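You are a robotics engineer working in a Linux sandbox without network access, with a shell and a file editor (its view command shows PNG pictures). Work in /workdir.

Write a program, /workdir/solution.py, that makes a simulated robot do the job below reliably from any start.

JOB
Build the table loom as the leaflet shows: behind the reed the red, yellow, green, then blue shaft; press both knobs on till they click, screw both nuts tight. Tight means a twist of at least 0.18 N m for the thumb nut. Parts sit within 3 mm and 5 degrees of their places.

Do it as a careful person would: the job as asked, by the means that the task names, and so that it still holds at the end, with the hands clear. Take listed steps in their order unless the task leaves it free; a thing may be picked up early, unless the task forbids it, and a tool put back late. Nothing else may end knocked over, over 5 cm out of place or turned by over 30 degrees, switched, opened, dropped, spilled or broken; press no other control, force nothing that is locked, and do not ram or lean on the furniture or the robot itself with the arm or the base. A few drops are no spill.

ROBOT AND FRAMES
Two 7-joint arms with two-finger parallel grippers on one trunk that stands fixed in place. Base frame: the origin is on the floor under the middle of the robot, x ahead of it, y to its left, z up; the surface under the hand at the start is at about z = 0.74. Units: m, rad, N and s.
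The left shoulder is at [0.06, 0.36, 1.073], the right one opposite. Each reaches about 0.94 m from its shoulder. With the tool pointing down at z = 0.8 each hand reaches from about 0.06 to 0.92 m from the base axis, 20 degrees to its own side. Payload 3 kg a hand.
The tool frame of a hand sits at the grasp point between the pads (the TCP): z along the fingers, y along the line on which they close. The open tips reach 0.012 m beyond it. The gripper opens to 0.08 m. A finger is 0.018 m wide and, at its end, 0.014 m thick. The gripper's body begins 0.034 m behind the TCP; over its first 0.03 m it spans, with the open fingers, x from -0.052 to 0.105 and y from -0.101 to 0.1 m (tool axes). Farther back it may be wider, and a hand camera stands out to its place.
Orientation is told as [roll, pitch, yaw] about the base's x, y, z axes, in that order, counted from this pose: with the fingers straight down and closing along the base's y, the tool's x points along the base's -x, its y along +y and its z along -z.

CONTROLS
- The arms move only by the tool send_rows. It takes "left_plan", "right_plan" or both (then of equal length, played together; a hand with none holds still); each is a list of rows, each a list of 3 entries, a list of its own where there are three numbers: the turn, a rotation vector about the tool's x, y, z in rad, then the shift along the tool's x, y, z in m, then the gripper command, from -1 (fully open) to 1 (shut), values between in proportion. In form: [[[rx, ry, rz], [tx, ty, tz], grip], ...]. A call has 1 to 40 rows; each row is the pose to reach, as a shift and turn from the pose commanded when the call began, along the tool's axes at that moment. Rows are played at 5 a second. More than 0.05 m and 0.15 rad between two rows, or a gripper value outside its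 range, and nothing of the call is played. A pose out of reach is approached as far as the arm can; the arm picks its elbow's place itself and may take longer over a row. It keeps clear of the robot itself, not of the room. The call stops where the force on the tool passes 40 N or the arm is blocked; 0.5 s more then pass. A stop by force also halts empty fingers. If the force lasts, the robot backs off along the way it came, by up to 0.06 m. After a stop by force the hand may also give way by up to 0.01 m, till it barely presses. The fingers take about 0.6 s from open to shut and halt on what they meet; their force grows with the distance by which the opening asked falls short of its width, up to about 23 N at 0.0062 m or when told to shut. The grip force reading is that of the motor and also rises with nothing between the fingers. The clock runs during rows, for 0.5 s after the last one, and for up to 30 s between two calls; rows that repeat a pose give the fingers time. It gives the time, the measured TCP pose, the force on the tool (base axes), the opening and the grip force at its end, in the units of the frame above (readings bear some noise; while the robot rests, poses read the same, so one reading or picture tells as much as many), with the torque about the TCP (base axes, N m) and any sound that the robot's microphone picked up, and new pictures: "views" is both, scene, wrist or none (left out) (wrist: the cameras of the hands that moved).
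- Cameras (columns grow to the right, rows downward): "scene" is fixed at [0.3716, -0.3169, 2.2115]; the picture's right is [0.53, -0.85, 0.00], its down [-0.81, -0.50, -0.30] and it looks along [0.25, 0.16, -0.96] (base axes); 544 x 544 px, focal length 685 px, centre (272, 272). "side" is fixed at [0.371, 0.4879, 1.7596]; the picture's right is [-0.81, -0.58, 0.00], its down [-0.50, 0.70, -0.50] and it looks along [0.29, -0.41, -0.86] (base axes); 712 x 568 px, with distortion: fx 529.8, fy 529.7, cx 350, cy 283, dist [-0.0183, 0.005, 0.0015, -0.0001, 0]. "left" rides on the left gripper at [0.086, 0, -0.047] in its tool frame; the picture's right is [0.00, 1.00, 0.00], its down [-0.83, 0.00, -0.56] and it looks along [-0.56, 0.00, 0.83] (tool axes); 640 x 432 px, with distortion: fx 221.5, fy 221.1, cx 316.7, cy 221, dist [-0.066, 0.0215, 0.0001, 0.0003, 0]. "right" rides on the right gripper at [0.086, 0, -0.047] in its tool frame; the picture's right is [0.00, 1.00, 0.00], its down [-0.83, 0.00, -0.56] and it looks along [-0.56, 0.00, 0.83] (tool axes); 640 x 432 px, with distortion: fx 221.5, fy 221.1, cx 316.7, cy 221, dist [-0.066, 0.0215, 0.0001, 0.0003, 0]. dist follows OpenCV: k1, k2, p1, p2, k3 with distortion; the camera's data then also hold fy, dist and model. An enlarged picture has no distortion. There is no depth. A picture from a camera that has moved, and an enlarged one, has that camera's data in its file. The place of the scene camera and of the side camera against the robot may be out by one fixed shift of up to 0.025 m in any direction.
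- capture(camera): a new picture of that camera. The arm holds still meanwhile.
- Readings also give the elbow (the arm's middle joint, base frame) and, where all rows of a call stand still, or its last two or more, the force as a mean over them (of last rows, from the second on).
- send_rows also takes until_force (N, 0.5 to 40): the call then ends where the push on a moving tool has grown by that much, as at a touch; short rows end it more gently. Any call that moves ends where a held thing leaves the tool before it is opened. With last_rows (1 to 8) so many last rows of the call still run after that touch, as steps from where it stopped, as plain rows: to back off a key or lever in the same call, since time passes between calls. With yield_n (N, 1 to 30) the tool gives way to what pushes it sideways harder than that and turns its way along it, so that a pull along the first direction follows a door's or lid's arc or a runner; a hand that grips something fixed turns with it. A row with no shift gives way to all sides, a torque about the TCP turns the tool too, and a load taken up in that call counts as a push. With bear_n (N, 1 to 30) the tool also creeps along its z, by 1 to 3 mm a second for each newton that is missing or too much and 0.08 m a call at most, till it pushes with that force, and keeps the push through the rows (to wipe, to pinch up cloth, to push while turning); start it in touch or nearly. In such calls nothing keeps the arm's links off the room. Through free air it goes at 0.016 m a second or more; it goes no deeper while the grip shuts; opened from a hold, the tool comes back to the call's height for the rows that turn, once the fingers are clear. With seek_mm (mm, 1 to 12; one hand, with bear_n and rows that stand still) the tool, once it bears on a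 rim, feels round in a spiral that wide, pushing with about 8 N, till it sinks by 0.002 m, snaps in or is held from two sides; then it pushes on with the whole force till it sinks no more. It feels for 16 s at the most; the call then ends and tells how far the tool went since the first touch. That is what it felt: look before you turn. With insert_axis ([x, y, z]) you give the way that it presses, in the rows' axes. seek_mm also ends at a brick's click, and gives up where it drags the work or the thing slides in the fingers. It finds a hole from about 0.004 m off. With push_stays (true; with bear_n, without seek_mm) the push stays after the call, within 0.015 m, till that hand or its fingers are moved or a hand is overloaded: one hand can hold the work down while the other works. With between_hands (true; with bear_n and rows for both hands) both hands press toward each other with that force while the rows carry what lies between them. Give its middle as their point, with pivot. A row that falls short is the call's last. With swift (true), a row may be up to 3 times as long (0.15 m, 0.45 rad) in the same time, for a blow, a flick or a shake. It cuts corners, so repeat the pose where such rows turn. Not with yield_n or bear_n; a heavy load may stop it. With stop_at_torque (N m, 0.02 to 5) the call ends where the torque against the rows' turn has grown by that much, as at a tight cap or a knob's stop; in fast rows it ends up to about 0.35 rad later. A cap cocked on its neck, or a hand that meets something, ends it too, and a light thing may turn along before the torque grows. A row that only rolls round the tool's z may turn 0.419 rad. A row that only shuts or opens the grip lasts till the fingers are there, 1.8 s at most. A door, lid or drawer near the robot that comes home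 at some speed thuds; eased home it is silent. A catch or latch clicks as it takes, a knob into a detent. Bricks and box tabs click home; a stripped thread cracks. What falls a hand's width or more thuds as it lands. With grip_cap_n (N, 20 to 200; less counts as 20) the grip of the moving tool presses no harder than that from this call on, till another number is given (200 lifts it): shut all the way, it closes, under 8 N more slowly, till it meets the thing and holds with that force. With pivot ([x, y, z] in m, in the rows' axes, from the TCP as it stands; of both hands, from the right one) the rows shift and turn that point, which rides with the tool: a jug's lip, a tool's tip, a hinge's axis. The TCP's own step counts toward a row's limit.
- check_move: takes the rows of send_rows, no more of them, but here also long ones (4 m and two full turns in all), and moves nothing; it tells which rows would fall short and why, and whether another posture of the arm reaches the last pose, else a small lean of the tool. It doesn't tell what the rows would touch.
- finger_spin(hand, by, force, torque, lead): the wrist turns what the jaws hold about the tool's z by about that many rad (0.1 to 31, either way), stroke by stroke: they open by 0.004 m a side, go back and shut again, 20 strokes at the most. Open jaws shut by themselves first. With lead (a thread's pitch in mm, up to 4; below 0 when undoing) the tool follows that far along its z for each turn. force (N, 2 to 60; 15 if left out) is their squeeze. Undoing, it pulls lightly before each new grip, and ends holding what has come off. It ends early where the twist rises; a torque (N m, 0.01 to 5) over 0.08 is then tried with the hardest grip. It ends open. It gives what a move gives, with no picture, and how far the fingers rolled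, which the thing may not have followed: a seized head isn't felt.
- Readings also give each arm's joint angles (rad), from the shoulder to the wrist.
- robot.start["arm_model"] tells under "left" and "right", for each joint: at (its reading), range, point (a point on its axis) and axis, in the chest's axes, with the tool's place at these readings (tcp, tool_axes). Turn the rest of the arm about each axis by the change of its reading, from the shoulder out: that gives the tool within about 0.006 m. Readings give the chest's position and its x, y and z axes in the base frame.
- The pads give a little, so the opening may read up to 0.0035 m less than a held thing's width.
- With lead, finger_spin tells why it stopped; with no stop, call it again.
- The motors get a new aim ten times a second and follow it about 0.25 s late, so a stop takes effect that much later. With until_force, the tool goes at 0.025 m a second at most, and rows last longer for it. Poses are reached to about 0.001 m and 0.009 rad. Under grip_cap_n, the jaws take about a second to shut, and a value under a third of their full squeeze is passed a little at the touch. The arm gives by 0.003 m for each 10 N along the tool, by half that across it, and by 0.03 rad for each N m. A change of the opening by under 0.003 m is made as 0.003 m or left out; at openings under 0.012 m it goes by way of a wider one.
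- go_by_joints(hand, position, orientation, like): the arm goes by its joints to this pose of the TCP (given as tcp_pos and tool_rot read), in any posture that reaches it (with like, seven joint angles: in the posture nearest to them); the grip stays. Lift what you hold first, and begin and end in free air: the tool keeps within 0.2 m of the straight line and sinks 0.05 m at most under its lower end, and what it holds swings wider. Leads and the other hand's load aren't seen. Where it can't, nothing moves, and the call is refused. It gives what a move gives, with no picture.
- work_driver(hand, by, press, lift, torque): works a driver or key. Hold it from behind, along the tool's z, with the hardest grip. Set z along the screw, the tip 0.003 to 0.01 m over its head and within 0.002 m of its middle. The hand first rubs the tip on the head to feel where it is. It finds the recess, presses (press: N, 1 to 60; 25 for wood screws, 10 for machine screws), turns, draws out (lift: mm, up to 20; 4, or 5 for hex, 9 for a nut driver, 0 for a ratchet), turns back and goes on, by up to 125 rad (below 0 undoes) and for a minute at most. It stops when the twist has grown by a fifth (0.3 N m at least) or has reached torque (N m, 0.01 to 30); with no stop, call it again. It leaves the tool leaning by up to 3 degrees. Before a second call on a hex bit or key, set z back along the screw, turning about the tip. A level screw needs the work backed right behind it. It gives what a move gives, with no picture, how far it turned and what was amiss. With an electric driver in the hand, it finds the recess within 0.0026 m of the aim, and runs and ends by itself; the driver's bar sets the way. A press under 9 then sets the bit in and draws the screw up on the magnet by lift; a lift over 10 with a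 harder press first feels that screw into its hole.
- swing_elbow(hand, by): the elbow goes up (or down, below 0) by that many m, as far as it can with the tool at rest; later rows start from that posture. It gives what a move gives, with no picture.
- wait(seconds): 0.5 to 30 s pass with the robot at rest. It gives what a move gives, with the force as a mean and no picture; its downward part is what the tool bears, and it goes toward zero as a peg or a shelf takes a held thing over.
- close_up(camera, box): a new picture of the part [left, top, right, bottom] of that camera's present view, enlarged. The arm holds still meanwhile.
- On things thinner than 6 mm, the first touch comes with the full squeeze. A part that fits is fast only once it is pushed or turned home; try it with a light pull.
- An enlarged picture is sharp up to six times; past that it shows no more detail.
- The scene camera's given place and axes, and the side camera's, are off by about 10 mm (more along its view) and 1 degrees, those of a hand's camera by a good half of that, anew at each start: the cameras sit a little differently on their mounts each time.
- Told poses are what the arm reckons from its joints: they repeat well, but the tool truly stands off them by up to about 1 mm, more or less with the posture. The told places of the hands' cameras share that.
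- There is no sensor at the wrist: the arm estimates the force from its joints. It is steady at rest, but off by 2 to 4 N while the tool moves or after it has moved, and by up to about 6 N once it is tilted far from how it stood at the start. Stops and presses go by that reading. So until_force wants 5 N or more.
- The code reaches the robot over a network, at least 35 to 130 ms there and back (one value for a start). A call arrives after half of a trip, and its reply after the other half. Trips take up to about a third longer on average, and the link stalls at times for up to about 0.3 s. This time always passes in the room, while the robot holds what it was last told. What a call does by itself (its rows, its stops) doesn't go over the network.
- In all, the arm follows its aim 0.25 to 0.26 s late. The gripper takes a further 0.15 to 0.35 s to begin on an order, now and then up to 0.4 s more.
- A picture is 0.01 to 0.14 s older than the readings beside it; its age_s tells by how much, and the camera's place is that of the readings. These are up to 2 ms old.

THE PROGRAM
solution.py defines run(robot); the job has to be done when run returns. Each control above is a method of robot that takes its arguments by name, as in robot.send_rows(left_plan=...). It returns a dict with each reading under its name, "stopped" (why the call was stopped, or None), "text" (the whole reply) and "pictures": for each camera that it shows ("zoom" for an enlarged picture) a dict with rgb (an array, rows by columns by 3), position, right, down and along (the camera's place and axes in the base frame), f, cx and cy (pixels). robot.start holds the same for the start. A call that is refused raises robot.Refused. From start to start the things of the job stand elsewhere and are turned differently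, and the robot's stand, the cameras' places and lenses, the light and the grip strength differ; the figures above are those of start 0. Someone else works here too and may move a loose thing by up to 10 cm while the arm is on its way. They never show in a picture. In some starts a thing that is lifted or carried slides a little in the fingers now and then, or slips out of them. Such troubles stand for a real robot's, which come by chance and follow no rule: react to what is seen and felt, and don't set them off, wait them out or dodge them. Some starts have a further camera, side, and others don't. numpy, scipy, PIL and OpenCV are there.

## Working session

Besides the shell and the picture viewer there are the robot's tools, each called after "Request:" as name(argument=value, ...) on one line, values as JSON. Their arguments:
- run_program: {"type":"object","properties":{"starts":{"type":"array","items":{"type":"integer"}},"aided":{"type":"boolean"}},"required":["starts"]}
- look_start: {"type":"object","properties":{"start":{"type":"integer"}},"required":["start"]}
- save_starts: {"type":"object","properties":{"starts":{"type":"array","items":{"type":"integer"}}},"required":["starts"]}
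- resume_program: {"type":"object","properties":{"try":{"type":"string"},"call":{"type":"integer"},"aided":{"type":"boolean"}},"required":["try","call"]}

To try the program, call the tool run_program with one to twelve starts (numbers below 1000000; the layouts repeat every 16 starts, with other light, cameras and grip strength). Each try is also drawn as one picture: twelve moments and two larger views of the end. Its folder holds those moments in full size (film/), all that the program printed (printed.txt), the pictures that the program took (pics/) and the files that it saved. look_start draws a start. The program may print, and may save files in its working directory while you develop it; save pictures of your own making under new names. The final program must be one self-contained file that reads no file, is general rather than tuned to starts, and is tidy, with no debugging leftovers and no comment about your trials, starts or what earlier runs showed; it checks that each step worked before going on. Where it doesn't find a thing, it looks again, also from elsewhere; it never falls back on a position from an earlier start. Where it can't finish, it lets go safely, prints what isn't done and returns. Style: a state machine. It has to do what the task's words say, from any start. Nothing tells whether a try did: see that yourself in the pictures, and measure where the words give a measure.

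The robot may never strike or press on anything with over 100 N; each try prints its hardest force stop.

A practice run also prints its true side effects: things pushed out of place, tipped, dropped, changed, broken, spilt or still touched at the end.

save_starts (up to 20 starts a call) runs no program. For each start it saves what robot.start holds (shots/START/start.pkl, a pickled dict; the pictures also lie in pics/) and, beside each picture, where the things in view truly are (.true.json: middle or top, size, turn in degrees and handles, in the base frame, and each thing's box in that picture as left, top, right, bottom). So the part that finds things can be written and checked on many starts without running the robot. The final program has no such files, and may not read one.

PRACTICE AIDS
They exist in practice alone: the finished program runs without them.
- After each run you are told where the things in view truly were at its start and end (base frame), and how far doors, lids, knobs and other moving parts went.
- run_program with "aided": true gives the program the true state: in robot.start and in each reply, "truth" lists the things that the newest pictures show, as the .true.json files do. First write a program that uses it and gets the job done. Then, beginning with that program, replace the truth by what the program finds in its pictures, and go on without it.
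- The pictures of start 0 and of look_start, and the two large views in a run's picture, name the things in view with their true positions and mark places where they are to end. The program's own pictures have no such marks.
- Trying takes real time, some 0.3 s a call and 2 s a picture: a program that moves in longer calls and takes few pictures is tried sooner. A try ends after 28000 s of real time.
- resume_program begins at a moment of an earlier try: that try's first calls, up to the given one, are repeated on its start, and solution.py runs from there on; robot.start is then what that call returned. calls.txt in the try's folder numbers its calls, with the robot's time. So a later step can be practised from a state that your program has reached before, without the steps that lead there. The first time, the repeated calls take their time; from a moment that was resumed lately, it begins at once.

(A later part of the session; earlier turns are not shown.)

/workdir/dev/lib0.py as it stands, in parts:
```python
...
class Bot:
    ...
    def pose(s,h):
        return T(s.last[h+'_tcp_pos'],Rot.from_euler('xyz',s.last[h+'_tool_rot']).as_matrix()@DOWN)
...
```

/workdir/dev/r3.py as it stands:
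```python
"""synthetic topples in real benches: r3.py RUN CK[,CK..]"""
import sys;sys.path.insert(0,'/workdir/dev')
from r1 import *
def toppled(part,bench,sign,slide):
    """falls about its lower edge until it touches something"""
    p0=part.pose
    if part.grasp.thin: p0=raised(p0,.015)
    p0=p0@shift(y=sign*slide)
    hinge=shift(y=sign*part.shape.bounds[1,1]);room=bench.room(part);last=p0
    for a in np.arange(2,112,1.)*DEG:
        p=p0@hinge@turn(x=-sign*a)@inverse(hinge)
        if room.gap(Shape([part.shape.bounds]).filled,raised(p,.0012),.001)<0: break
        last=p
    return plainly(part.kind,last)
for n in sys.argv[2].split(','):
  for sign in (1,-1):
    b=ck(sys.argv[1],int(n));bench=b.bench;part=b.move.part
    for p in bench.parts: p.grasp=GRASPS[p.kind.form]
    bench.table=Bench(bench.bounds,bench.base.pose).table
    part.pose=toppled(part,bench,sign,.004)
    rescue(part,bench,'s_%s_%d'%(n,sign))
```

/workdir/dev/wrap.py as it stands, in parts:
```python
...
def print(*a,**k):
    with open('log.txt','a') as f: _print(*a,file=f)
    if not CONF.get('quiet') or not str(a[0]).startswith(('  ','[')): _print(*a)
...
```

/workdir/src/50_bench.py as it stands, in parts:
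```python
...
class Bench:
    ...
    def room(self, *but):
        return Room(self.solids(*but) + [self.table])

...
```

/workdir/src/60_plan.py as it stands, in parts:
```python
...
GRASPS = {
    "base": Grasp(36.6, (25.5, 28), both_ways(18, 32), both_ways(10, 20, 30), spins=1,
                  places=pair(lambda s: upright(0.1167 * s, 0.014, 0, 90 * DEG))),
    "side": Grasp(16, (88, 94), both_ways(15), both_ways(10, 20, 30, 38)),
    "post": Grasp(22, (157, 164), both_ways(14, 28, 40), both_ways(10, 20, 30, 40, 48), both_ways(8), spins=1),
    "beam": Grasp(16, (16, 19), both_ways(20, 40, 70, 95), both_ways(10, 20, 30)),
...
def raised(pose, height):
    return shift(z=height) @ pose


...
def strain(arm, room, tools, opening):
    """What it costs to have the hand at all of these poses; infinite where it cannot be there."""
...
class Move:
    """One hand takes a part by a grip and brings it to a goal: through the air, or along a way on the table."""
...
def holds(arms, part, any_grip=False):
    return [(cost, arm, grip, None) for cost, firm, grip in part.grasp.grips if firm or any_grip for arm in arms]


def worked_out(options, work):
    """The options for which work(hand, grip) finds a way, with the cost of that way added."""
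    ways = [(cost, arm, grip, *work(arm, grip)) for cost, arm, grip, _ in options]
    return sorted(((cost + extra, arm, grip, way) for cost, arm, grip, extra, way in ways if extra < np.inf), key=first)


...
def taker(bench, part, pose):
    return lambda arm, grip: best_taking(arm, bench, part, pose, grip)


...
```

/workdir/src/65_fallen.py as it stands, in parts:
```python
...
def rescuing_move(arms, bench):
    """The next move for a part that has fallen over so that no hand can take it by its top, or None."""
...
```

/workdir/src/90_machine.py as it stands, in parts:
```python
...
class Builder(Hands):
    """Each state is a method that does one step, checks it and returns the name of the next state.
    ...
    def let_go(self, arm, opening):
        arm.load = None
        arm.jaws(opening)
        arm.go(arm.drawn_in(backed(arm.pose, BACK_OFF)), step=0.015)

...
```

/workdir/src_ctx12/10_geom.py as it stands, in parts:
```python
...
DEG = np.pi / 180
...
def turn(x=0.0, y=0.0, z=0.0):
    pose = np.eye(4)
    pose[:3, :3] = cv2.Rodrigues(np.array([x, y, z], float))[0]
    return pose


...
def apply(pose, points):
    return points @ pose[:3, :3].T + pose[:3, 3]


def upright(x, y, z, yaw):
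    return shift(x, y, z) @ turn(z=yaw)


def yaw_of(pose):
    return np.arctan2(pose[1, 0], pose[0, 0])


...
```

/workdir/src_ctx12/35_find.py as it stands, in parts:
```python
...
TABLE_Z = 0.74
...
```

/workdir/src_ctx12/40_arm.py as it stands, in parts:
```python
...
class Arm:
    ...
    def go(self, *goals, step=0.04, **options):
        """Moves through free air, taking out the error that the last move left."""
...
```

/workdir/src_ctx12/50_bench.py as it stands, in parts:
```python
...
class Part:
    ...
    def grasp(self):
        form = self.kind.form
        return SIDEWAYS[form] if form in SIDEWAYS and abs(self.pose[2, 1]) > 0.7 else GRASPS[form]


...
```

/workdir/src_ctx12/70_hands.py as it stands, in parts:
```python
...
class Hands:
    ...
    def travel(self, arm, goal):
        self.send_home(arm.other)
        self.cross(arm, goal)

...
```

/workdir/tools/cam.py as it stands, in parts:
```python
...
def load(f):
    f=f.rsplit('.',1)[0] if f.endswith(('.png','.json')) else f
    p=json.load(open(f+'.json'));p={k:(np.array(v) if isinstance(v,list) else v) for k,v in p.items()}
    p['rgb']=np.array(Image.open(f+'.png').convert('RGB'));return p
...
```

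```bash
cd /workdir && cat tmp/ra.txt | sed 's/bounds.*//'; pgrep -f r3.py; cat tools/build.py; python - <<'EOF'
import pickle
for s in range(1,5):
    d=pickle.load(open(f'/workdir/shots/{s}/start.pkl','rb'));print(s,d['left_tcp_pos'])
EOF
ls runs/048_start1 | head -20; python dev/p2.py 1 2 3 4 | cut -c1-400
```

```text
14061
14063
"""build.py [final] | [dev] [resume=RUNDIR:N] [stop=STATE[:count]] [x=dev/file.py] [state=NAME] [pics]"""
import sys,glob,base64,pickle,os
os.chdir('/workdir')
src=''.join(open(f).read() for f in sorted(glob.glob('src/*.py')))
args=dict((a.split('=',1)+[''])[:2] for a in sys.argv[1:])
if 'final' in args:
    import re;src=re.sub(r'(?m)^ *note\(.*\n','',src)
    open('solution.py','w').write(src.rstrip()+'\n');sys.exit()
conf=dict(stop=args.get('stop'),state=args.get('state'),quiet='loud' not in args,blob=None)
if 'resume' in args:
    d,n=args['resume'].split(':');d=glob.glob(f'runs/{d}*')[0]
    f=glob.glob(f'{d}/ck_{int(n):03d}_*.pkl')[0];conf['blob']=base64.b64encode(open(f,'rb').read()).decode()
    print('resume',os.path.basename(d),os.path.basename(f))
src+='\n\nCONF=%r\n'%conf+open('dev/wrap.py').read()
if 'x' in args: src+='\n'+open(args['x']).read()
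open('solution.py','w').write(src)
1 [0.5522, 0.1825, 1.0306]
2 [0.6551, 0.1565, 1.0511]
3 [0.532, 0.1849, 1.055]
4 [0.6238, 0.2267, 1.0366]
calls.txt
ck_001_survey_call0.pkl
ck_002_choose_call47.pkl
ck_003_sight_call47.pkl
ck_004_take_call51.pkl
film
film.png
log.txt
log_end.txt
ov_047_stock.jpg
ov_051_sight.jpg
ov_065_found.jpg
ov_072_found.jpg
ov_079_found.jpg
ov_086_found.jpg
ov_093_found.jpg
ov_100_found.jpg
ov_107_found.jpg
ov_114_found.jpg
ov_121_found.jpg
1 54s n22 PARKknob:L5.9(t0 o0 h19)@0.54,0.25 7s PARKknob:L7.3(t0 o0 h19)@0.57,0.13 8s base:L1.7(t-10 o-117 h28)@0.61,-0.06 warpknob:R5.7(t45 o0 h19) clothknob:R6.1(t40 o0 h19) green:R5.4(t0 o-12 h104 l-8) reed:R11.1(t0 o-18 h139 l-20)
2 38s n21 base:R1.7(t-10 o-117 h28)@0.61,-0.16 warpknob:R5.7(t45 o0 h19) clothknob:R5.6(t40 o0 h19) backbeam:R5.1(t20 o20 h19) frontbeam:L4.0(t0 o-20 h19) green:R5.8(t0 o-12 h104 l-12) PARKnut:L2.6(t0 o0 h16)@0.54,0.21 reed:R11.7(t0 o-18 h139 l20)
3 47s n22 PARKnut:L2.3(t0 o0 h16)@0.57,0.11 base:R2.8(t-20 o-117 h28)@0.61,-0.11 warpknob:R5.7(t45 o0 h19) PARKknob:L6.1(t0 o0 h19)@0.54,0.32 9s clothknob:R5.0(t40 o0 h19) frontbeam:L3.9(t0 o40 h19) rightpost:R3.5(t-30 o-28 h157) green:R5.1(t0 o-12 h104 l-8) reed:R11.1(t0 o-18 h139 l-20)
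4 30s n21 PARKnut:L2.1(t0 o0 h16)@0.54,0.06 base:R2.2(t-10 o-117 h28)@0.61,-0.16 warpknob:R5.8(t45 o0 h19) clothknob:R5.0(t40 o0 h19) backbeam:R5.1(t20 o20 h19) frontbeam:L3.2(t-10 o-20 h19) rightpost:R6.2(t-30 o-40 h157 l-8) green:R5.5(t0 o-12 h104 l-8) reed:R11.8(t0 o-18 h139 l20)
```

```bash
cd /workdir && cat dev/x_drop.py; cat tmp/ra.txt | sed 's/bounds.*//'
```

```text
def _choose(self):
    bench=self.bench;rng=np.random.default_rng(int(bench.base.pose[0,3]*1e5))
    def truth_of(name):
        t=P.last.get('truth') or []
        return [(x['name'],x['centre'],x['yaw'],x['tilt']) for x in (t['things'] if isinstance(t,dict) else t) if name.split()[-1] in x['name']]
    # heddle test on the front shaft
    arm=self.arms[1]
    front=min((p for p in bench.parts if p.kind.form=='shaft'),key=lambda p:p.pose[0,3])
    best=None
    for sx in (-1,1):
        for yaw in (90,-90):
            for tilt in (45,):
                tool=front.pose@tool_at((sx*.07675,0,.078),yaw*DEG,tilt*DEG)
                if tool[0,2]>0.3:
                    c=strain(arm,bench.room(),[tool,backed(tool,.03)],.0125+.008);print('stile',sx,yaw,c)
                    if not best or c<best[0]: best=c,tool
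    tool=best[1]
    try:
        arm.opening=.0205
        self.travel(arm,backed(tool,.05));arm.go(backed(tool,.025),step=.01)
        st=arm.close_in(tool,6);print('heddle',st,six(inverse(tool)@arm.pose),arm.force)
        v=[arm.look(apply(front.pose,front.shape.corners))]
        if not st:
            arm.jaws(SHUT);print('width',arm.width*1e3);v.append(arm.look(apply(front.pose,front.shape.corners)));arm.jaws(.0205)
        note('heddle',v,[(front.shape,front.pose)])
        arm.go(backed(tool,.05),step=.01)
    except Setback as e: print('heddle',e)
    order=[p for p in bench.parts if p is not bench.base]
    rank=dict(knob=0,nut=0,roller=1,shaft=2,reed=3,post=4,side=5,top=6,cap=7,beam=8)
    order.sort(key=lambda p:(rank[p.kind.form],p.pose[0,3] if p.kind.form in('shaft','roller','post') else -p.pose[1,3]))
    for k,part in enumerate(order):
        try:
            tk=worked_out(holds(self.arms,part),taker(bench,part,part.pose))
            if not tk: print('no grip',part.name);continue
            c,arm,grip,taking=tk[0]
            move=self.move=Move(c,arm,part,grip,taking,part.pose)
            Builder.__dict__['sight'](self);Builder.__dict__['take'](self)
            arm.go(raised(arm.pose,.025),step=.008)
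            goal=arm.drawn_in(shift(.61-arm.point[0],bench.base.pose[1,3]-arm.point[1],0.1 if part.kind.form not in('shaft','reed') else .16)@arm.pose)
            way=arm.through(arm.pose,self.route(arm,goal),step=.035)
            n=int(rng.integers(1,4));arm.aim=arm.pose
            plan=arm.plan(way[:n+2]);rows=plan[arm.name+'_plan']
            for r in rows[n-1:]: r[2]=1-2*(part.grasp.width+.005)/.08
            p0=arm.point.copy()
            arm.read(P.send_rows(**plan));arm.aim=arm.pose;arm.load=None;arm.opening=arm.width
            lastpose=arm.pose@arm.held
            print('DROP',k,part.name,'row',n,'moved',(arm.point-p0)*1e3)
            arm.go(arm.drawn_in(backed(arm.pose,.04)),step=.02)
            views=self.look_around(lastpose[:3,3])
            print('  truth',truth_of(part.name),'was',np.round(part.pose[:3,3],3).tolist())
            T=P.last.get('truth')
            open('drop_%02d.pkl'%k,'wb').write(dumps((part.name,bench.parts.index(part),lastpose,views,bench,T)))
            note('drop%d'%k,views,[(part.shape,part.pose)])
            if part.kind.form in('shaft','reed','post','side'): part.pose=shift(5,0,0)@part.pose
        except Setback as e:
            print('setback',part.name,e);self.lost=None
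            try: self.clear_hands()
            except Setback as e: print(e)
    raise Stop
Builder.choose=_choose
```

```bash
cd /workdir && cat > dev/x_fall.py <<'EOF'
def told(part): 
    p=part.pose;return '%s yaw %4.0f up %s'%(' '.join('%.3f'%x for x in apply(p,part.shape.middle)),yaw_of(p)/DEG,' '.join('%5.2f'%x for x in p[2,:3]))
def lay(self,part,x,y,yaw,roll):
    bench=self.bench;part.grasp=GRASPS[part.kind.form]
    tk=worked_out(holds(self.arms,part),taker(bench,part,part.pose))
    for h in np.arange(.008,.1,.008):
        goal=upright(x,y,TABLE_Z+h,yaw*DEG)@turn(x=roll*DEG)
        opts=[(c+strain(arm,bench.room(part),[goal@s@grip],.075),arm,grip,t,goal@s) for c,arm,grip,t in tk[:40] for s in part.grasp.spins]
        c,arm,grip,taking,goal=min(opts,key=first)
        if c<np.inf: break
    print('LAY',part.name,arm.name,c,h)
    self.move=Move(c,arm,part,grip,taking,goal)
    Builder.__dict__['sight'](self);Builder.__dict__['take'](self)
    arm.go(raised(arm.pose,.025),step=.008)
    self.travel(arm,goal@grip)
    part.pose=arm.pose@arm.held
    self.let_go(arm,.075);self.move=None;self.lost=part
def plan(self):
    bench=self.bench;which=round(P.start['left_tcp_pos'][0]*1e3)
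    front=min((p for p in bench.parts if p.kind.form=='shaft'),key=lambda p:p.pose[0,3]);yc=front.pose[1,3]
    near=lambda f:min((p for p in bench.parts if p.kind.form==f),key=lambda p:p.pose[0,3])
    if which==552: return [(front,.54,yc-.28,-90,-25),(front,.66,yc-.28,-80,25),(front,.61,yc-.22,0,25)]
    if which==655: return [(near('cap'),.6,yc-.26,90,48),(near('beam'),.62,yc-.25,70,-45),(near('cap'),.6,yc-.28,-20,-48)]
    if which==532: return [(near('post'),.70,yc-.28,-90,25),(near('post'),.6,yc-.17,0,25),(near('side'),.64,yc-.22,10,25)]
def _choose(self):
    bench=self.bench
    if not hasattr(self,'todo'): self.todo=plan(self);self.cur=None;self.n=0
    self.move=None
    if self.lost and self.n<7: self.n+=1;return 'search'
    self.lost=None
    if self.cur and self.n<7:
        print('NOW',self.cur.name,told(self.cur))
        self.move=m=rescuing_move(self.arms,bench)
        if m:
            print('RESCUE',m.arm.name,'%.1f'%m.cost,'drawn' if m.way else 'carried',m.grip[:3,3]*1e3,m.grip[:3,2]*10,m.goal[:3,3]*1e3,yaw_of(m.goal)/DEG);self.n+=1
            self.after=True
            return 'sight'
        if getattr(self,'after',False): self.after=False;self.lost=self.cur;return 'search'
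    if not self.todo: raise Stop
    a=self.todo.pop(0);self.cur=a[0];self.n=0;self.setbacks=[]
    lay(self,*a)
    return 'search'
Builder.choose=_choose
EOF
cat tmp/ra.txt | sed 's/bounds.*//'; python tools/build.py x=dev/x_fall.py loud; python tools/lint.py | tail
```

```text
undefined {}
attrs unknown {'close_up': 976, 'integers': 1214, 'default_rng': 1273, 'send_rows': 1873, 'finger_spin': 955, 'go_by_joints': 962, 'choice': 1143, 'permutation': 1153, 'uniform': 1217, 'Refused': 2493, 'normal': 1150, 'exponential': 1221}
unused ['_']
long [1013, 1216, 1750] lines 2500
```

Request:
run_program(starts=[1,2,3])

```text
start 1: the program ran to its end; ended at 618 s after 227 calls; force stops 1, the hardest at 40 N; side effects: none; picture: runs/049_start1/film.png
truly, at the start (base frame, m): loom base middle [0.784, -0.063, 0.753], turned -92.0 degrees; loom side middle [0.788, 0.372, 0.79], turned -92.0 degrees; breast beam middle [0.839, 0.122, 0.753], turned -175.0 degrees; castle post middle [0.906, -0.457, 0.837], turned -95.0 degrees; loom side middle [0.737, 0.483, 0.79], turned -85.0 degrees; breast beam middle [0.759, 0.174, 0.753], turned 4.0 degrees; castle post middle [0.867, -0.557, 0.837], turned -68.0 degrees; cloth roller middle [0.588, -0.373, 0.761], turned 0.0 degrees; warp roller middle [0.662, -0.373, 0.761], turned 180.0 degrees; red heddle shaft middle [0.84, -0.34, 0.797], turned -90.0 degrees; yellow heddle shaft middle [0.756, -0.34, 0.797], turned -90.0 degrees; green heddle shaft middle [0.882, -0.34, 0.797], turned -90.0 degrees; blue heddle shaft middle [0.798, -0.34, 0.797], turned -90.0 degrees; loom reed middle [0.924, -0.34, 0.812], turned -90.0 degrees; reed cap middle [0.813, 0.244, 0.752], turned -2.0 degrees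; castle top middle [0.83, 0.307, 0.748], turned -4.0 degrees
truly, at the end (base frame, m): loom base middle [0.784, -0.063, 0.753], turned -92.0 degrees; loom side middle [0.788, 0.372, 0.79], turned -92.0 degrees; breast beam middle [0.839, 0.122, 0.753], turned -175.0 degrees; castle post middle [0.906, -0.457, 0.837], turned -95.0 degrees; loom side middle [0.737, 0.483, 0.79], turned -85.0 degrees; breast beam middle [0.759, 0.174, 0.753], turned 4.0 degrees; castle post middle [0.867, -0.557, 0.837], turned -68.0 degrees; cloth roller middle [0.588, -0.373, 0.761], turned 0.0 degrees; warp roller middle [0.662, -0.373, 0.761], turned -180.0 degrees; red heddle shaft middle [0.84, -0.34, 0.797], turned -90.0 degrees; yellow heddle shaft middle [0.529, -0.578, 0.792], turned 30.0 degrees; green heddle shaft middle [0.882, -0.34, 0.797], turned -90.0 degrees; blue heddle shaft middle [0.798, -0.34, 0.797], turned -90.0 degrees; loom reed middle [0.924, -0.34, 0.812], turned -90.0 degrees; reed cap middle [0.813, 0.244, 0.752], turned -2.0 degrees; castle top middle [0.83, 0.307, 0.748], turned -4.0 degrees
5] take c143 t405 
   take 15.00 [ 0.2 -0.5 -1.1 -1.  -5.   1.9] [-0.3 -0.5  2.1]
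[36] carry c146 t411 
   carry 15.00
[37] park c148 t418 
   down [-0.3  0.6  0.2  2.2  2.   2. ] [ 0.6 -3.  -0.1]
[38] choose c152 t423 
LAY yellow shaft right 0.5783133098713837 0.008
[39] sight c152 t423 park yellow shaft r
   sight 0.89 [-0.3  0.1 -1.3  0.8  0.1  5.2]
[40] take c157 t431 
   take 5.90 [ 0.4  0.3  0.5 -2.8  3.1  2.8] [ 1.1 -1.3  0.8]
[41] search c164 t444 
   trace yellow shaft [(2.05, 0.81), (2.06, 0.81), (2.04, 0.8)] [ 622.  -628.8  744.2] 104.99 [   0. -100.    0.]
[42] choose c171 t461 
NOW yellow shaft 0.622 -0.629 0.744 yaw  105 up  0.00 -1.00  0.00
RESCUE right 2.9 carried [  0.  -13.   97.5] [ 0. 10. -0.] [ 530. -628.  740.] -75.00000000000003
[43] sight c171 t461 park yellow shaft r
   sight 0.66 [ 0.3  0.5 -1.2  0.   0.2 -0. ]
[44] take c175 t482 
   take 15.00 [-0.1  0.1  0.7  0.   2.  -0.7] [ 0.7 -0.8  0.4]
[45] carry c178 t488 
   carry 15.00
[46] park c181 t499 
   down [-0.3  0.8  0.7  0.2 -2.  -2. ] [ 1.6 -2.7 -1.6]
[47] choose c185 t505 
NOW yellow shaft 0.530 -0.628 0.792 yaw  -75 up  0.00  0.00  1.00
[48] search c185 t505 
   trace yellow shaft [(1.82, 0.68), (1.82, 0.69), (1.82, 0.69)] [ 532.  -628.   791.3] -74.92 [  0.   0. 100.]
[49] choose c191 t518 
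NOW yellow shaft 0.532 -0.628 0.791 yaw  -75 up  0.00  0.00  1.00
LAY yellow shaft right 0.537306770640861 0.008
[50] sight c191 t518 park yellow shaft r
   sight 0.87 [-0.5 -0.1 -0.   1.1  0.7  0.2]
[51] take c195 t534 
   take 5.90 [-0.8 -0.2  0.4  3.9 -3.3  2.2] [ 0.3 -1.2  0.8]
[52] search c202 t549 
   trace yellow shaft [(1.93, 0.77), (1.93, 0.78), (1.93, 0.77)] [ 607.8 -595.7  742.3] 179.79 [   0. -100.    0.]
[53] choose c208 t562 
NOW yellow shaft 0.608 -0.596 0.742 yaw  180 up  0.00 -1.00  0.00
RESCUE right 4.3 carried [ 24.  -13.   97.5] [ 0. 10. -0.] [ 530. -578.  740.] -150.00000000000003
[54] sight c208 t562 park yellow shaft r
   sight 0.72 [-0.7  0.1 -0.4  0.   0.5 -0. ]
[55] take c212 t585 
   take 15.00 [-1.1 -1.2 -1.1 -0.  -2.  -1.1] [-0.3 -0.9  0.5]
[56] carry c215 t591 
   carry 15.00
[57] park c217 t597 
   down [ 0.7  0.3  0.2  0.2 -2.  -1.6] [ 2.1 -4.7 -3.6]
[58] choose c221 t603 
NOW yellow shaft 0.530 -0.578 0.792 yaw -150 up  0.00  0.00  1.00
[59] search c221 t603 
   trace yellow shaft [(1.34, 0.7), (1.34, 0.7), (1.34, 0.71)] [ 529.5 -578.   791.1] 30.08 [  0.   0. 100.]
[60] choose c227 t617 
NOW yellow shaft 0.530 -0.578 0.791 yaw   30 up  0.00  0.00  1.00

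start 2: the program ran to its end; ended at 301 s after 117 calls; force stops 0; side effects: none; picture: runs/049_start2/film.png
truly, at the start (base frame, m): loom base middle [0.785, -0.146, 0.753], turned -89.0 degrees; loom side middle [0.895, 0.306, 0.79], turned -90.0 degrees; breast beam middle [0.796, 0.034, 0.753], turned 6.0 degrees; castle post middle [0.869, -0.566, 0.837], turned -78.0 degrees; loom side middle [0.836, 0.362, 0.79], turned -94.0 degrees; breast beam middle [0.778, 0.105, 0.753], turned 1.0 degrees; castle post middle [0.726, -0.643, 0.837], turned -80.0 degrees; cloth roller middle [0.588, -0.473, 0.761], turned 0.0 degrees; warp roller middle [0.662, -0.473, 0.761], turned 180.0 degrees; red heddle shaft middle [0.84, -0.44, 0.797], turned -90.0 degrees; yellow heddle shaft middle [0.756, -0.44, 0.797], turned -90.0 degrees; green heddle shaft middle [0.882, -0.44, 0.797], turned -90.0 degrees; blue heddle shaft middle [0.798, -0.44, 0.797], turned -90.0 degrees; loom reed middle [0.924, -0.44, 0.812], turned -90.0 degrees; reed cap middle [0.8, 0.15, 0.752], turned 1.0 degrees; castle top middle [0.796, 0.207, 0.748], turned 3.0 degrees
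truly, at the end (base frame, m): loom base middle [0.785, -0.146, 0.753], turned -89.0 degrees; loom side middle [0.895, 0.306, 0.79], turned -90.0 degrees; breast beam middle [0.796, 0.034, 0.753], turned 6.0 degrees; castle post middle [0.869, -0.566, 0.837], turned -78.0 degrees; loom side middle [0.836, 0.362, 0.79], turned -94.0 degrees; breast beam middle [0.622, -0.69, 0.77], turned 74.0 degrees; castle post middle [0.726, -0.643, 0.837], turned -80.0 degrees; cloth roller middle [0.588, -0.473, 0.761], turned 0.0 degrees; warp roller middle [0.662, -0.473, 0.761], turned 180.0 degrees; red heddle shaft middle [0.84, -0.44, 0.797], turned -90.0 degrees; yellow heddle shaft middle [0.756, -0.44, 0.797], turned -90.0 degrees; green heddle shaft middle [0.882, -0.44, 0.797], turned -90.0 degrees; blue heddle shaft middle [0.798, -0.44, 0.797], turned -90.0 degrees; loom reed middle [0.924, -0.44, 0.812], turned -90.0 degrees; reed cap middle [0.8, 0.15, 0.752], turned 1.0 degrees; castle top middle [0.796, 0.207, 0.748], turned 3.0 degrees
[1] survey c0 t0 
   calibrate [np.float64(0.65), np.float64(0.86)] [-1.5  1.4  0.2 -1.   6.9  4.1] [  785.5  -146.8   738.5    -0.      0.9 -1551.1]
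   calibrate [np.float64(0.81), np.float64(0.62)] [ 1.7 -2.9 -1.  -2.8 -6.2 -1.3] [  786.4  -145.9   738.6    -0.3     1.6 -1549.7]
   stock []
[2] choose c49 t98 
LAY reed cap left inf 0.096
[3] sight c49 t98 park reed cap l
   sight 1.00 [-0.  -0.5 -1.  -0.1  0.2 -1.1]
[4] take c54 t136 
   take 21.40 [-0.3 -0.1 -0.3  1.2 -2.7 -3.5] [ 0.2 -0.1  3.9]
Setback: it found no way there; nothing moved
[5] recover c64 t166 
   held 0.96 [-0.4 -0.2 -0.1 -0.  -0.1  0.1]
   down [ 0.3 -0.4  0.1  0.2 -0.1  0.6] [ 0.1 -0.5  1.7]
[6] choose c73 t187 
NOW reed cap 0.800 0.150 0.751 yaw    1 up -0.00 -0.00  1.00
LAY beam right 8.83674532506967 0.04
[7] sight c73 t187 park beam r
   sight 1.00 [-0.4 -0.2 -0.2  0.   0.1 -1.8]
[8] take c79 t198 
   take 16.10 [-0.  -0.6  0.2 -3.5 -3.   5.3] [-3.3 -0.1  5. ]
[9] search c88 t221 
   trace beam [(1.98, 0.81), (1.98, 0.82), (1.98, 0.81)] [ 621.  -689.6  768.3] 74.40 [12.4 -1.9 99.2]
[10] choose c95 t233 
NOW beam 0.621 -0.690 0.768 yaw   74 up  0.12 -0.02  0.99
LAY reed cap left inf 0.096
[11] sight c95 t233 park reed cap l
   sight 1.00 [ 0.7 -0.3  0.  -0.  -0.1 -0.9]
[12] take c100 t258 
   take 21.40 [-0.2 -0.1 -0.4  2.2 -0.6  2.5] [ 0.3 -0.7  0.1]
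Setback: it found no way there; nothing moved
[13] recover c107 t279 
   held 0.96 [ 0.1 -0.2 -0.1 -0.  -1.8  1.4]
   down [ 0.   0.4 -0.1  0.2 -4.8 -4.2] [0.8 0.2 0.8]
[14] choose c117 t301 
NOW reed cap 0.801 0.150 0.751 yaw    1 up -0.00 -0.00  1.00

start 3: the program ran to its end; ended at 363 s after 130 calls; force stops 1, the hardest at 43 N; side effects: none; picture: runs/049_start3/film.png
truly, at the start (base frame, m): loom base middle [0.824, -0.114, 0.753], turned -82.0 degrees; loom side middle [0.727, 0.331, 0.79], turned -94.0 degrees; breast beam middle [0.753, 0.081, 0.753], turned -3.0 degrees; castle post middle [0.776, -0.531, 0.837], turned -60.0 degrees; loom side middle [0.784, 0.452, 0.79], turned -107.0 degrees; breast beam middle [0.777, 0.139, 0.753], turned -1.0 degrees; castle post middle [0.934, -0.543, 0.837], turned -116.0 degrees; cloth roller middle [0.588, -0.423, 0.761], turned 0.0 degrees; warp roller middle [0.662, -0.423, 0.761], turned 180.0 degrees; red heddle shaft middle [0.84, -0.39, 0.797], turned -90.0 degrees; yellow heddle shaft middle [0.756, -0.39, 0.797], turned -90.0 degrees; green heddle shaft middle [0.882, -0.39, 0.797], turned -90.0 degrees; blue heddle shaft middle [0.798, -0.39, 0.797], turned -90.0 degrees; loom reed middle [0.924, -0.39, 0.812], turned -90.0 degrees; reed cap middle [0.801, 0.185, 0.752], turned 3.0 degrees; castle top middle [0.801, 0.255, 0.748], turned -3.0 degrees
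truly, at the end (base frame, m): loom base middle [0.824, -0.114, 0.753], turned -82.0 degrees; loom side middle [0.728, 0.331, 0.79], turned -94.0 degrees; breast beam middle [0.753, 0.081, 0.753], turned -3.0 degrees; castle post middle [0.588, -0.717, 0.751], turned 27.0 degrees; loom side middle [0.784, 0.452, 0.79], turned -107.0 degrees; breast beam middle [0.777, 0.139, 0.753], turned -1.0 degrees; castle post middle [0.934, -0.543, 0.837], turned -116.0 degrees; cloth roller middle [0.588, -0.423, 0.761], turned 0.0 degrees; warp roller middle [0.662, -0.423, 0.761], turned -180.0 degrees; red heddle shaft middle [0.84, -0.39, 0.797], turned -90.0 degrees; yellow heddle shaft middle [0.756, -0.39, 0.797], turned -90.0 degrees; green heddle shaft middle [0.882, -0.39, 0.797], turned -90.0 degrees; blue heddle shaft middle [0.798, -0.39, 0.797], turned -90.0 degrees; loom reed middle [0.924, -0.39, 0.812], turned -90.0 degrees; reed cap middle [0.801, 0.185, 0.752], turned 3.0 degrees; castle top middle [0.801, 0.255, 0.748], turned -3.0 degrees
 t0 
   calibrate [np.float64(0.67), np.float64(0.82)] [ 1.5 -3.  -7.2 -0.5 -4.2 -7.1] [  824.3  -113.9   739.4    -0.7     0.1 -1421.1]
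   calibrate [np.float64(0.89), np.float64(0.63)] [-4.5 -0.6  5.8  5.6  1.6 -2.6] [  823.9  -115.7   738.3    -0.8    -0.7 -1424.7]
   stock []
[2] choose c48 t91 
LAY post right 1.7501154194441835 0.008
[3] sight c48 t91 park post r
   sight 0.75 [-0.1 -0.1 -0.9 -0.8 -0.5  2.6]
[4] take c52 t125 
   take 22.10 [ 0.3  0.3 -0.2  1.4  2.2 -4.3] [ 1.   0.5 -0.6]
[5] search c59 t141 
   trace post [(2.05, 0.72), (2.05, 0.72), (1.28, 0.74)] [ 591.7 -667.2  749.9] -91.83 [  0. 100.   0.]
[6] choose c65 t152 
NOW post 0.592 -0.667 0.750 yaw  -92 up  0.00  1.00  0.00
RESCUE right 1.1 drawn [  0.   5. 183.] [  0. -10.  -0.] [ 666.4 -657.2  749.9] -51.82751372007117
[7] sight c65 t152 park post r
   sight 0.87 [-0.6  0.3 -0.5 -0.  -0.7 -0. ]
[8] take c69 t174 
   take 5.00 [ 0.   0.4 -0.  -2.  -0.   0.4] [ 1.5  1.  -0.7]
[9] draw c72 t179 
   draw 5.00 None [ 0.   2.3 -1.3]
[10] search c75 t188 
   trace post [(2.13, 0.67), (2.14, 0.67), (2.13, 0.67)] [ 589.4 -717.3  750.5] -51.63 [  0. 100.   0.]
[11] choose c81 t202 
NOW post 0.589 -0.717 0.751 yaw  -52 up  0.00  1.00  0.00
[12] search c81 t202 
   trace post [(2.13, 0.68), (2.13, 0.68), (2.13, 0.68)] [ 589.3 -717.2  750.8] -51.63 [  0. 100.   0.]
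[13] choose c88 t234 
NOW post 0.589 -0.717 0.751 yaw  -52 up  0.00  1.00  0.00
LAY post right 6.692199611074626 0.008
[14] sight c88 t234 park post r
   sight 0.76 [-0.6  0.3 -1.2  0.  -2.  -0. ]
[15] take c93 t259 
   TEXT send_rows ['stopped in row 3 (right hand): the force on the tool passed its limit at 43 N (the readings are from after the stop); the commanded pose is now the measured one']
Setback: the right hand has run into something
[16] recover c96 t263 
[17] choose c98 t268 
[18] search c98 t268 
   trace post [(1.99, 0.67), (1.99, 0.67), (1.99, 0.67)] [ 589.8 -716.9  750.4] -51.64 [  0. 100.   0.]
[19] choose c104 t281 
NOW post 0.590 -0.717 0.750 yaw  -52 up  0.00  1.00  0.00
LAY side left inf 0.096
[20] sight c104 t281 park side l
   sight 0.79 [ 0.4 -0.7  0.1  0.2  1.1 -0.2]
[21] take c110 t312 
   take 16.00 [-0.1 -0.5 -0.2 -1.  -2.6  5.8] [-0.7  0.2  1.1]
Setback: the left hand did not get to its place: out of reach
[22] recover c121 t346 
   held 0.92 [ 0.1 -0.4 -0.9  0.2  1.  -0.1]
   down [ 0.1 -0.6 -0.7 -2.8 -0.  -2.8] [-1.   0.6  0. ]
[23] choose c130 t363 
NOW side 0.727 0.330 0.788 yaw  176 up -0.00  0.00  1.00
```

```bash
cd /workdir && sed -n 1,62p runs/049_start1/log.txt | cut -c1-220; cat tmp/ra.txt | sed 's/bounds.*//'
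```

```text
[1] survey c0 t0 
   calibrate [np.float64(0.65), np.float64(0.85)] [ -4.5  -0.3   3.8  -3.2  -3.4 -10.4] [  784.3   -62.6   739.2    -0.4    -0.7 -1611.3]
   calibrate [np.float64(0.87), np.float64(0.63)] [-1.5  3.7  0.8  1.5  0.9  6.7] [  783.5   -63.2   739.4    -0.6    -0.3 -1615.5]
   stock []
[2] choose c46 t93 
LAY yellow shaft right 0.553987580235497 0.008
[3] sight c46 t93 park yellow shaft r
   sight 0.94 [-1.3 -0.3  0.2  0.4 -0.7  6.6]
[4] take c50 t128 
   take 5.60 [0.1 0.1 0.2 1.  0.7 2.6] [ 0.1 -1.5  0.8]
[5] search c57 t143 
   trace yellow shaft [(2.12, 0.8), (2.12, 0.79), (2.12, 0.79)] [ 581.4 -617.4  743.5] -94.82 [   0. -100.    0.]
[6] choose c64 t159 
NOW yellow shaft 0.581 -0.617 0.744 yaw  -95 up  0.00 -1.00  0.00
RESCUE right 3.1 carried [  0.  -13.   97.5] [ 0. 10. -0.] [ 530. -628.  740.] -75.00000000000003
[7] sight c64 t159 park yellow shaft r
   sight 0.63 [-0.3 -1.1 -1.1  0.  -2.3  0. ]
[8] take c69 t185 
   TEXT send_rows ['stopped in row 1 (right hand): the force on the tool passed its limit at 40 N (the readings are from after the stop); the commanded pose is now the measured one']
Setback: the right hand has run into something
[9] recover c72 t190 
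[10] choose c74 t196 
[11] search c74 t196 
   trace yellow shaft [(1.94, 0.69), (1.94, 0.69), (1.93, 0.69)] [ 580.7 -616.7  742. ] -94.51 [   0. -100.    0.]
[12] choose c80 t209 
NOW yellow shaft 0.581 -0.617 0.742 yaw  -95 up  0.00 -1.00  0.00
RESCUE right 3.5 carried [  0.  -13.   97.5] [ 0. 10. -0.] [ 530. -628.  740.] -75.00000000000003
[13] sight c80 t209 park yellow shaft r
   sight 0.70 [ 0.3 -0.8 -0.6 -0.  -1.5  0. ]
[14] take c85 t235 
   take 15.00 [-0.4 -0.3 -0.6  2.  -2.   5. ] [ 0.7 -0.8  0.4]
[15] carry c88 t240 
   TEXT send_rows ['stopped in row 18 (right hand): the held thing left the tool; the commanded pose is now the measured one']
Setback: the yellow shaft has slipped out of the fingers
[16] recover c90 t246 
[17] choose c92 t252 
[18] search c92 t252 
   trace yellow shaft [(1.96, 0.69), (1.97, 0.67), (1.97, 0.7)] [ 585.3 -621.5  742. ] -75.16 [   0. -100.    0.]
[19] choose c98 t266 
NOW yellow shaft 0.585 -0.622 0.742 yaw  -75 up  0.00 -1.00  0.00
RESCUE right 3.3 carried [  0.  -13.   97.5] [ 0. 10. -0.] [ 530. -628.  740.] -75.00000000000003
[20] sight c98 t266 park yellow shaft r
   sight 0.76 [ 0.1 -0.9 -0.3  0.  -1.6  0. ]
[21] take c103 t291 
   take 15.00 [-0.5 -0.  -0.4  2.  -3.   2.9] [-1.1 -0.6  0.7]
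[22] carry c106 t297 
   carry 15.00
[23] park c108 t303 
   down [0.4 0.5 0.5 0.2 5.  1. ] [ 1.8 -1.9 -0.9]
[24] choose c112 t309 
NOW yellow shaft 0.530 -0.628 0.792 yaw  -75 up  0.00  0.00  1.00
[25] search c112 t309 
   trace yellow shaft [(2.05, 0.77), (2.05, 0.77), (2.06, 0.76)] [ 587.4 -613.3  742. ] -74.79 [   0. -100.    0.]
[26] choose c118 t322 
NOW yellow shaft 0.587 -0.613 0.742 yaw  -75 up  0.00 -1.00  0.00
RESCUE right 3.3 carried [  0.  -13.   97.5] [ 0. 10. -0.] [ 530. -628.  740.] -75.00000000000003
[27] sight c118 t322 park yellow shaft r
   sight 0.78 [ 0.4 -0.5 -0.9 -0.  -6.4  0. ]
[28] take c123 t348 
   take 15.00 [-0.5  0.2 -0.8  4.   2.   4. ] [-0.3 -1.4  4. ]
[29] carry c126 t354 
   carry 15.00
   red shaft 0.817 -0.439 0.810 yaw   90 up -0.00 -0.33  0.95 
   none 0s; take cost 1.4 ('right', 4, 26)
   red shaft 0.860 -0.439 0.810 yaw   90 up -0.00  0.33  0.95 
   none 4s; take cost inf None
   yellow shaft 0.696 -0.443 0.760 yaw   90 up  0.00 -1.00  0.00 
   none 29s; take cost inf None
   yellow shaft 0.777 -0.442 0.811 yaw   90 up -0.00  0.33  0.95 
   none 0s; take cost 2.5 ('right', -8, 27)
   green shaft 0.840 -0.439 0.800 yaw   90 up -0.00 -0.68  0.73 
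   none 6s; take cost inf None
   green shaft 0.899 -0.439 0.811 yaw   90 up -0.00  0.28  0.96 
   none 5s; take cost inf None
   blue shaft 0.738 -0.439 0.767 yaw   90 up  0.00 -1.00  0.00 
   none 203s; take cost inf None
   blue shaft 0.857 -0.439 0.763 yaw   90 up  0.00  1.00  0.00 
   none 32s; take cost inf None
   reed 0.846 -0.438 0.764 yaw   90 up  0.00 -1.00  0.00 
   none 113s; take cost inf None
   reed 0.997 -0.439 0.760 yaw   90 up  0.00  1.00 -0.07 
   none 0s; take cost inf None
```

View /workdir/runs/049_start1/film.png

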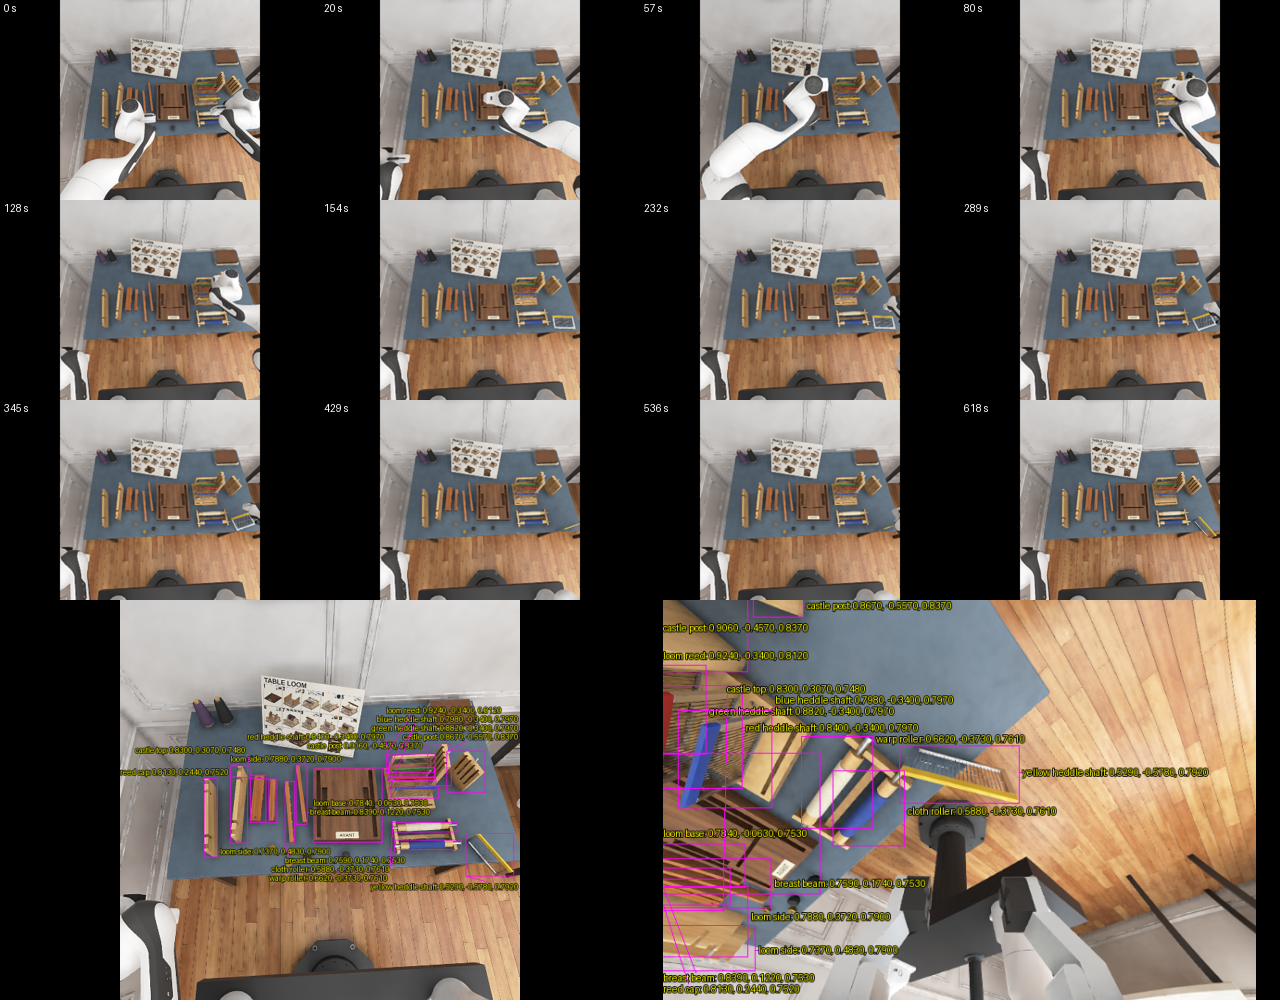

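```bash
cd /workdir && sed -n 62,76p runs/049_start1/log.txt | cut -c1-220; sed -n '69,74p;86,91p;104,113p' runs/049_start1/calls.txt | cut -c1-300; sed -n '93,97p' runs/049_start3/calls.txt | cut -c1-300
```

```text
   carry 15.00
[30] park c128 t359 
   down [ 0.6  0.2  0.   0.2  0.  -4. ] [ 0.9 -1.4 -1.8]
[31] choose c132 t365 
NOW yellow shaft 0.530 -0.628 0.792 yaw  -75 up  0.00  0.00  1.00
[32] search c132 t365 
   trace yellow shaft [(2.02, 0.78), (2.02, 0.79), (2.02, 0.78)] [ 586.9 -613.9  741.6] -74.56 [   0. -100.    0.]
[33] choose c138 t380 
NOW yellow shaft 0.587 -0.614 0.742 yaw  -75 up  0.00 -1.00  0.00
RESCUE right 3.5 carried [  0.  -13.   97.5] [ 0. 10. -0.] [ 530. -628.  740.] -75.00000000000003
[34] sight c138 t380 park yellow shaft r
   sight 0.78 [ 0.5 -0.8 -0.3 -0.  -1.2  0. ]
[35] take c143 t405 
   take 15.00 [ 0.2 -0.5 -1.1 -1.  -5.   1.9] [-0.3 -0.5  2.1]
[36] carry c146 t411 
69 185.7 s close_up
70 187.2 s send_rows
71 189.4 s send_rows
72 190.5 s send_rows
73 192.1 s send_rows
74 196.0 s send_rows
86 236.8 s send_rows
87 239.1 s send_rows
88 240.5 s send_rows
89 242.1 s send_rows
90 246.2 s send_rows
91 247.8 s send_rows
104 293.3 s send_rows
105 295.7 s send_rows
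106 297.3 s send_rows
107 298.9 s send_rows
108 303.2 s send_rows
109 304.2 s send_rows
110 305.7 s send_rows
111 306.9 s send_rows
112 308.7 s send_rows
113 312.6 s send_rows
93 259.1 s close_up
94 260.7 s send_rows
95 261.7 s send_rows
96 262.8 s send_rows
97 264.4 s send_rows
```

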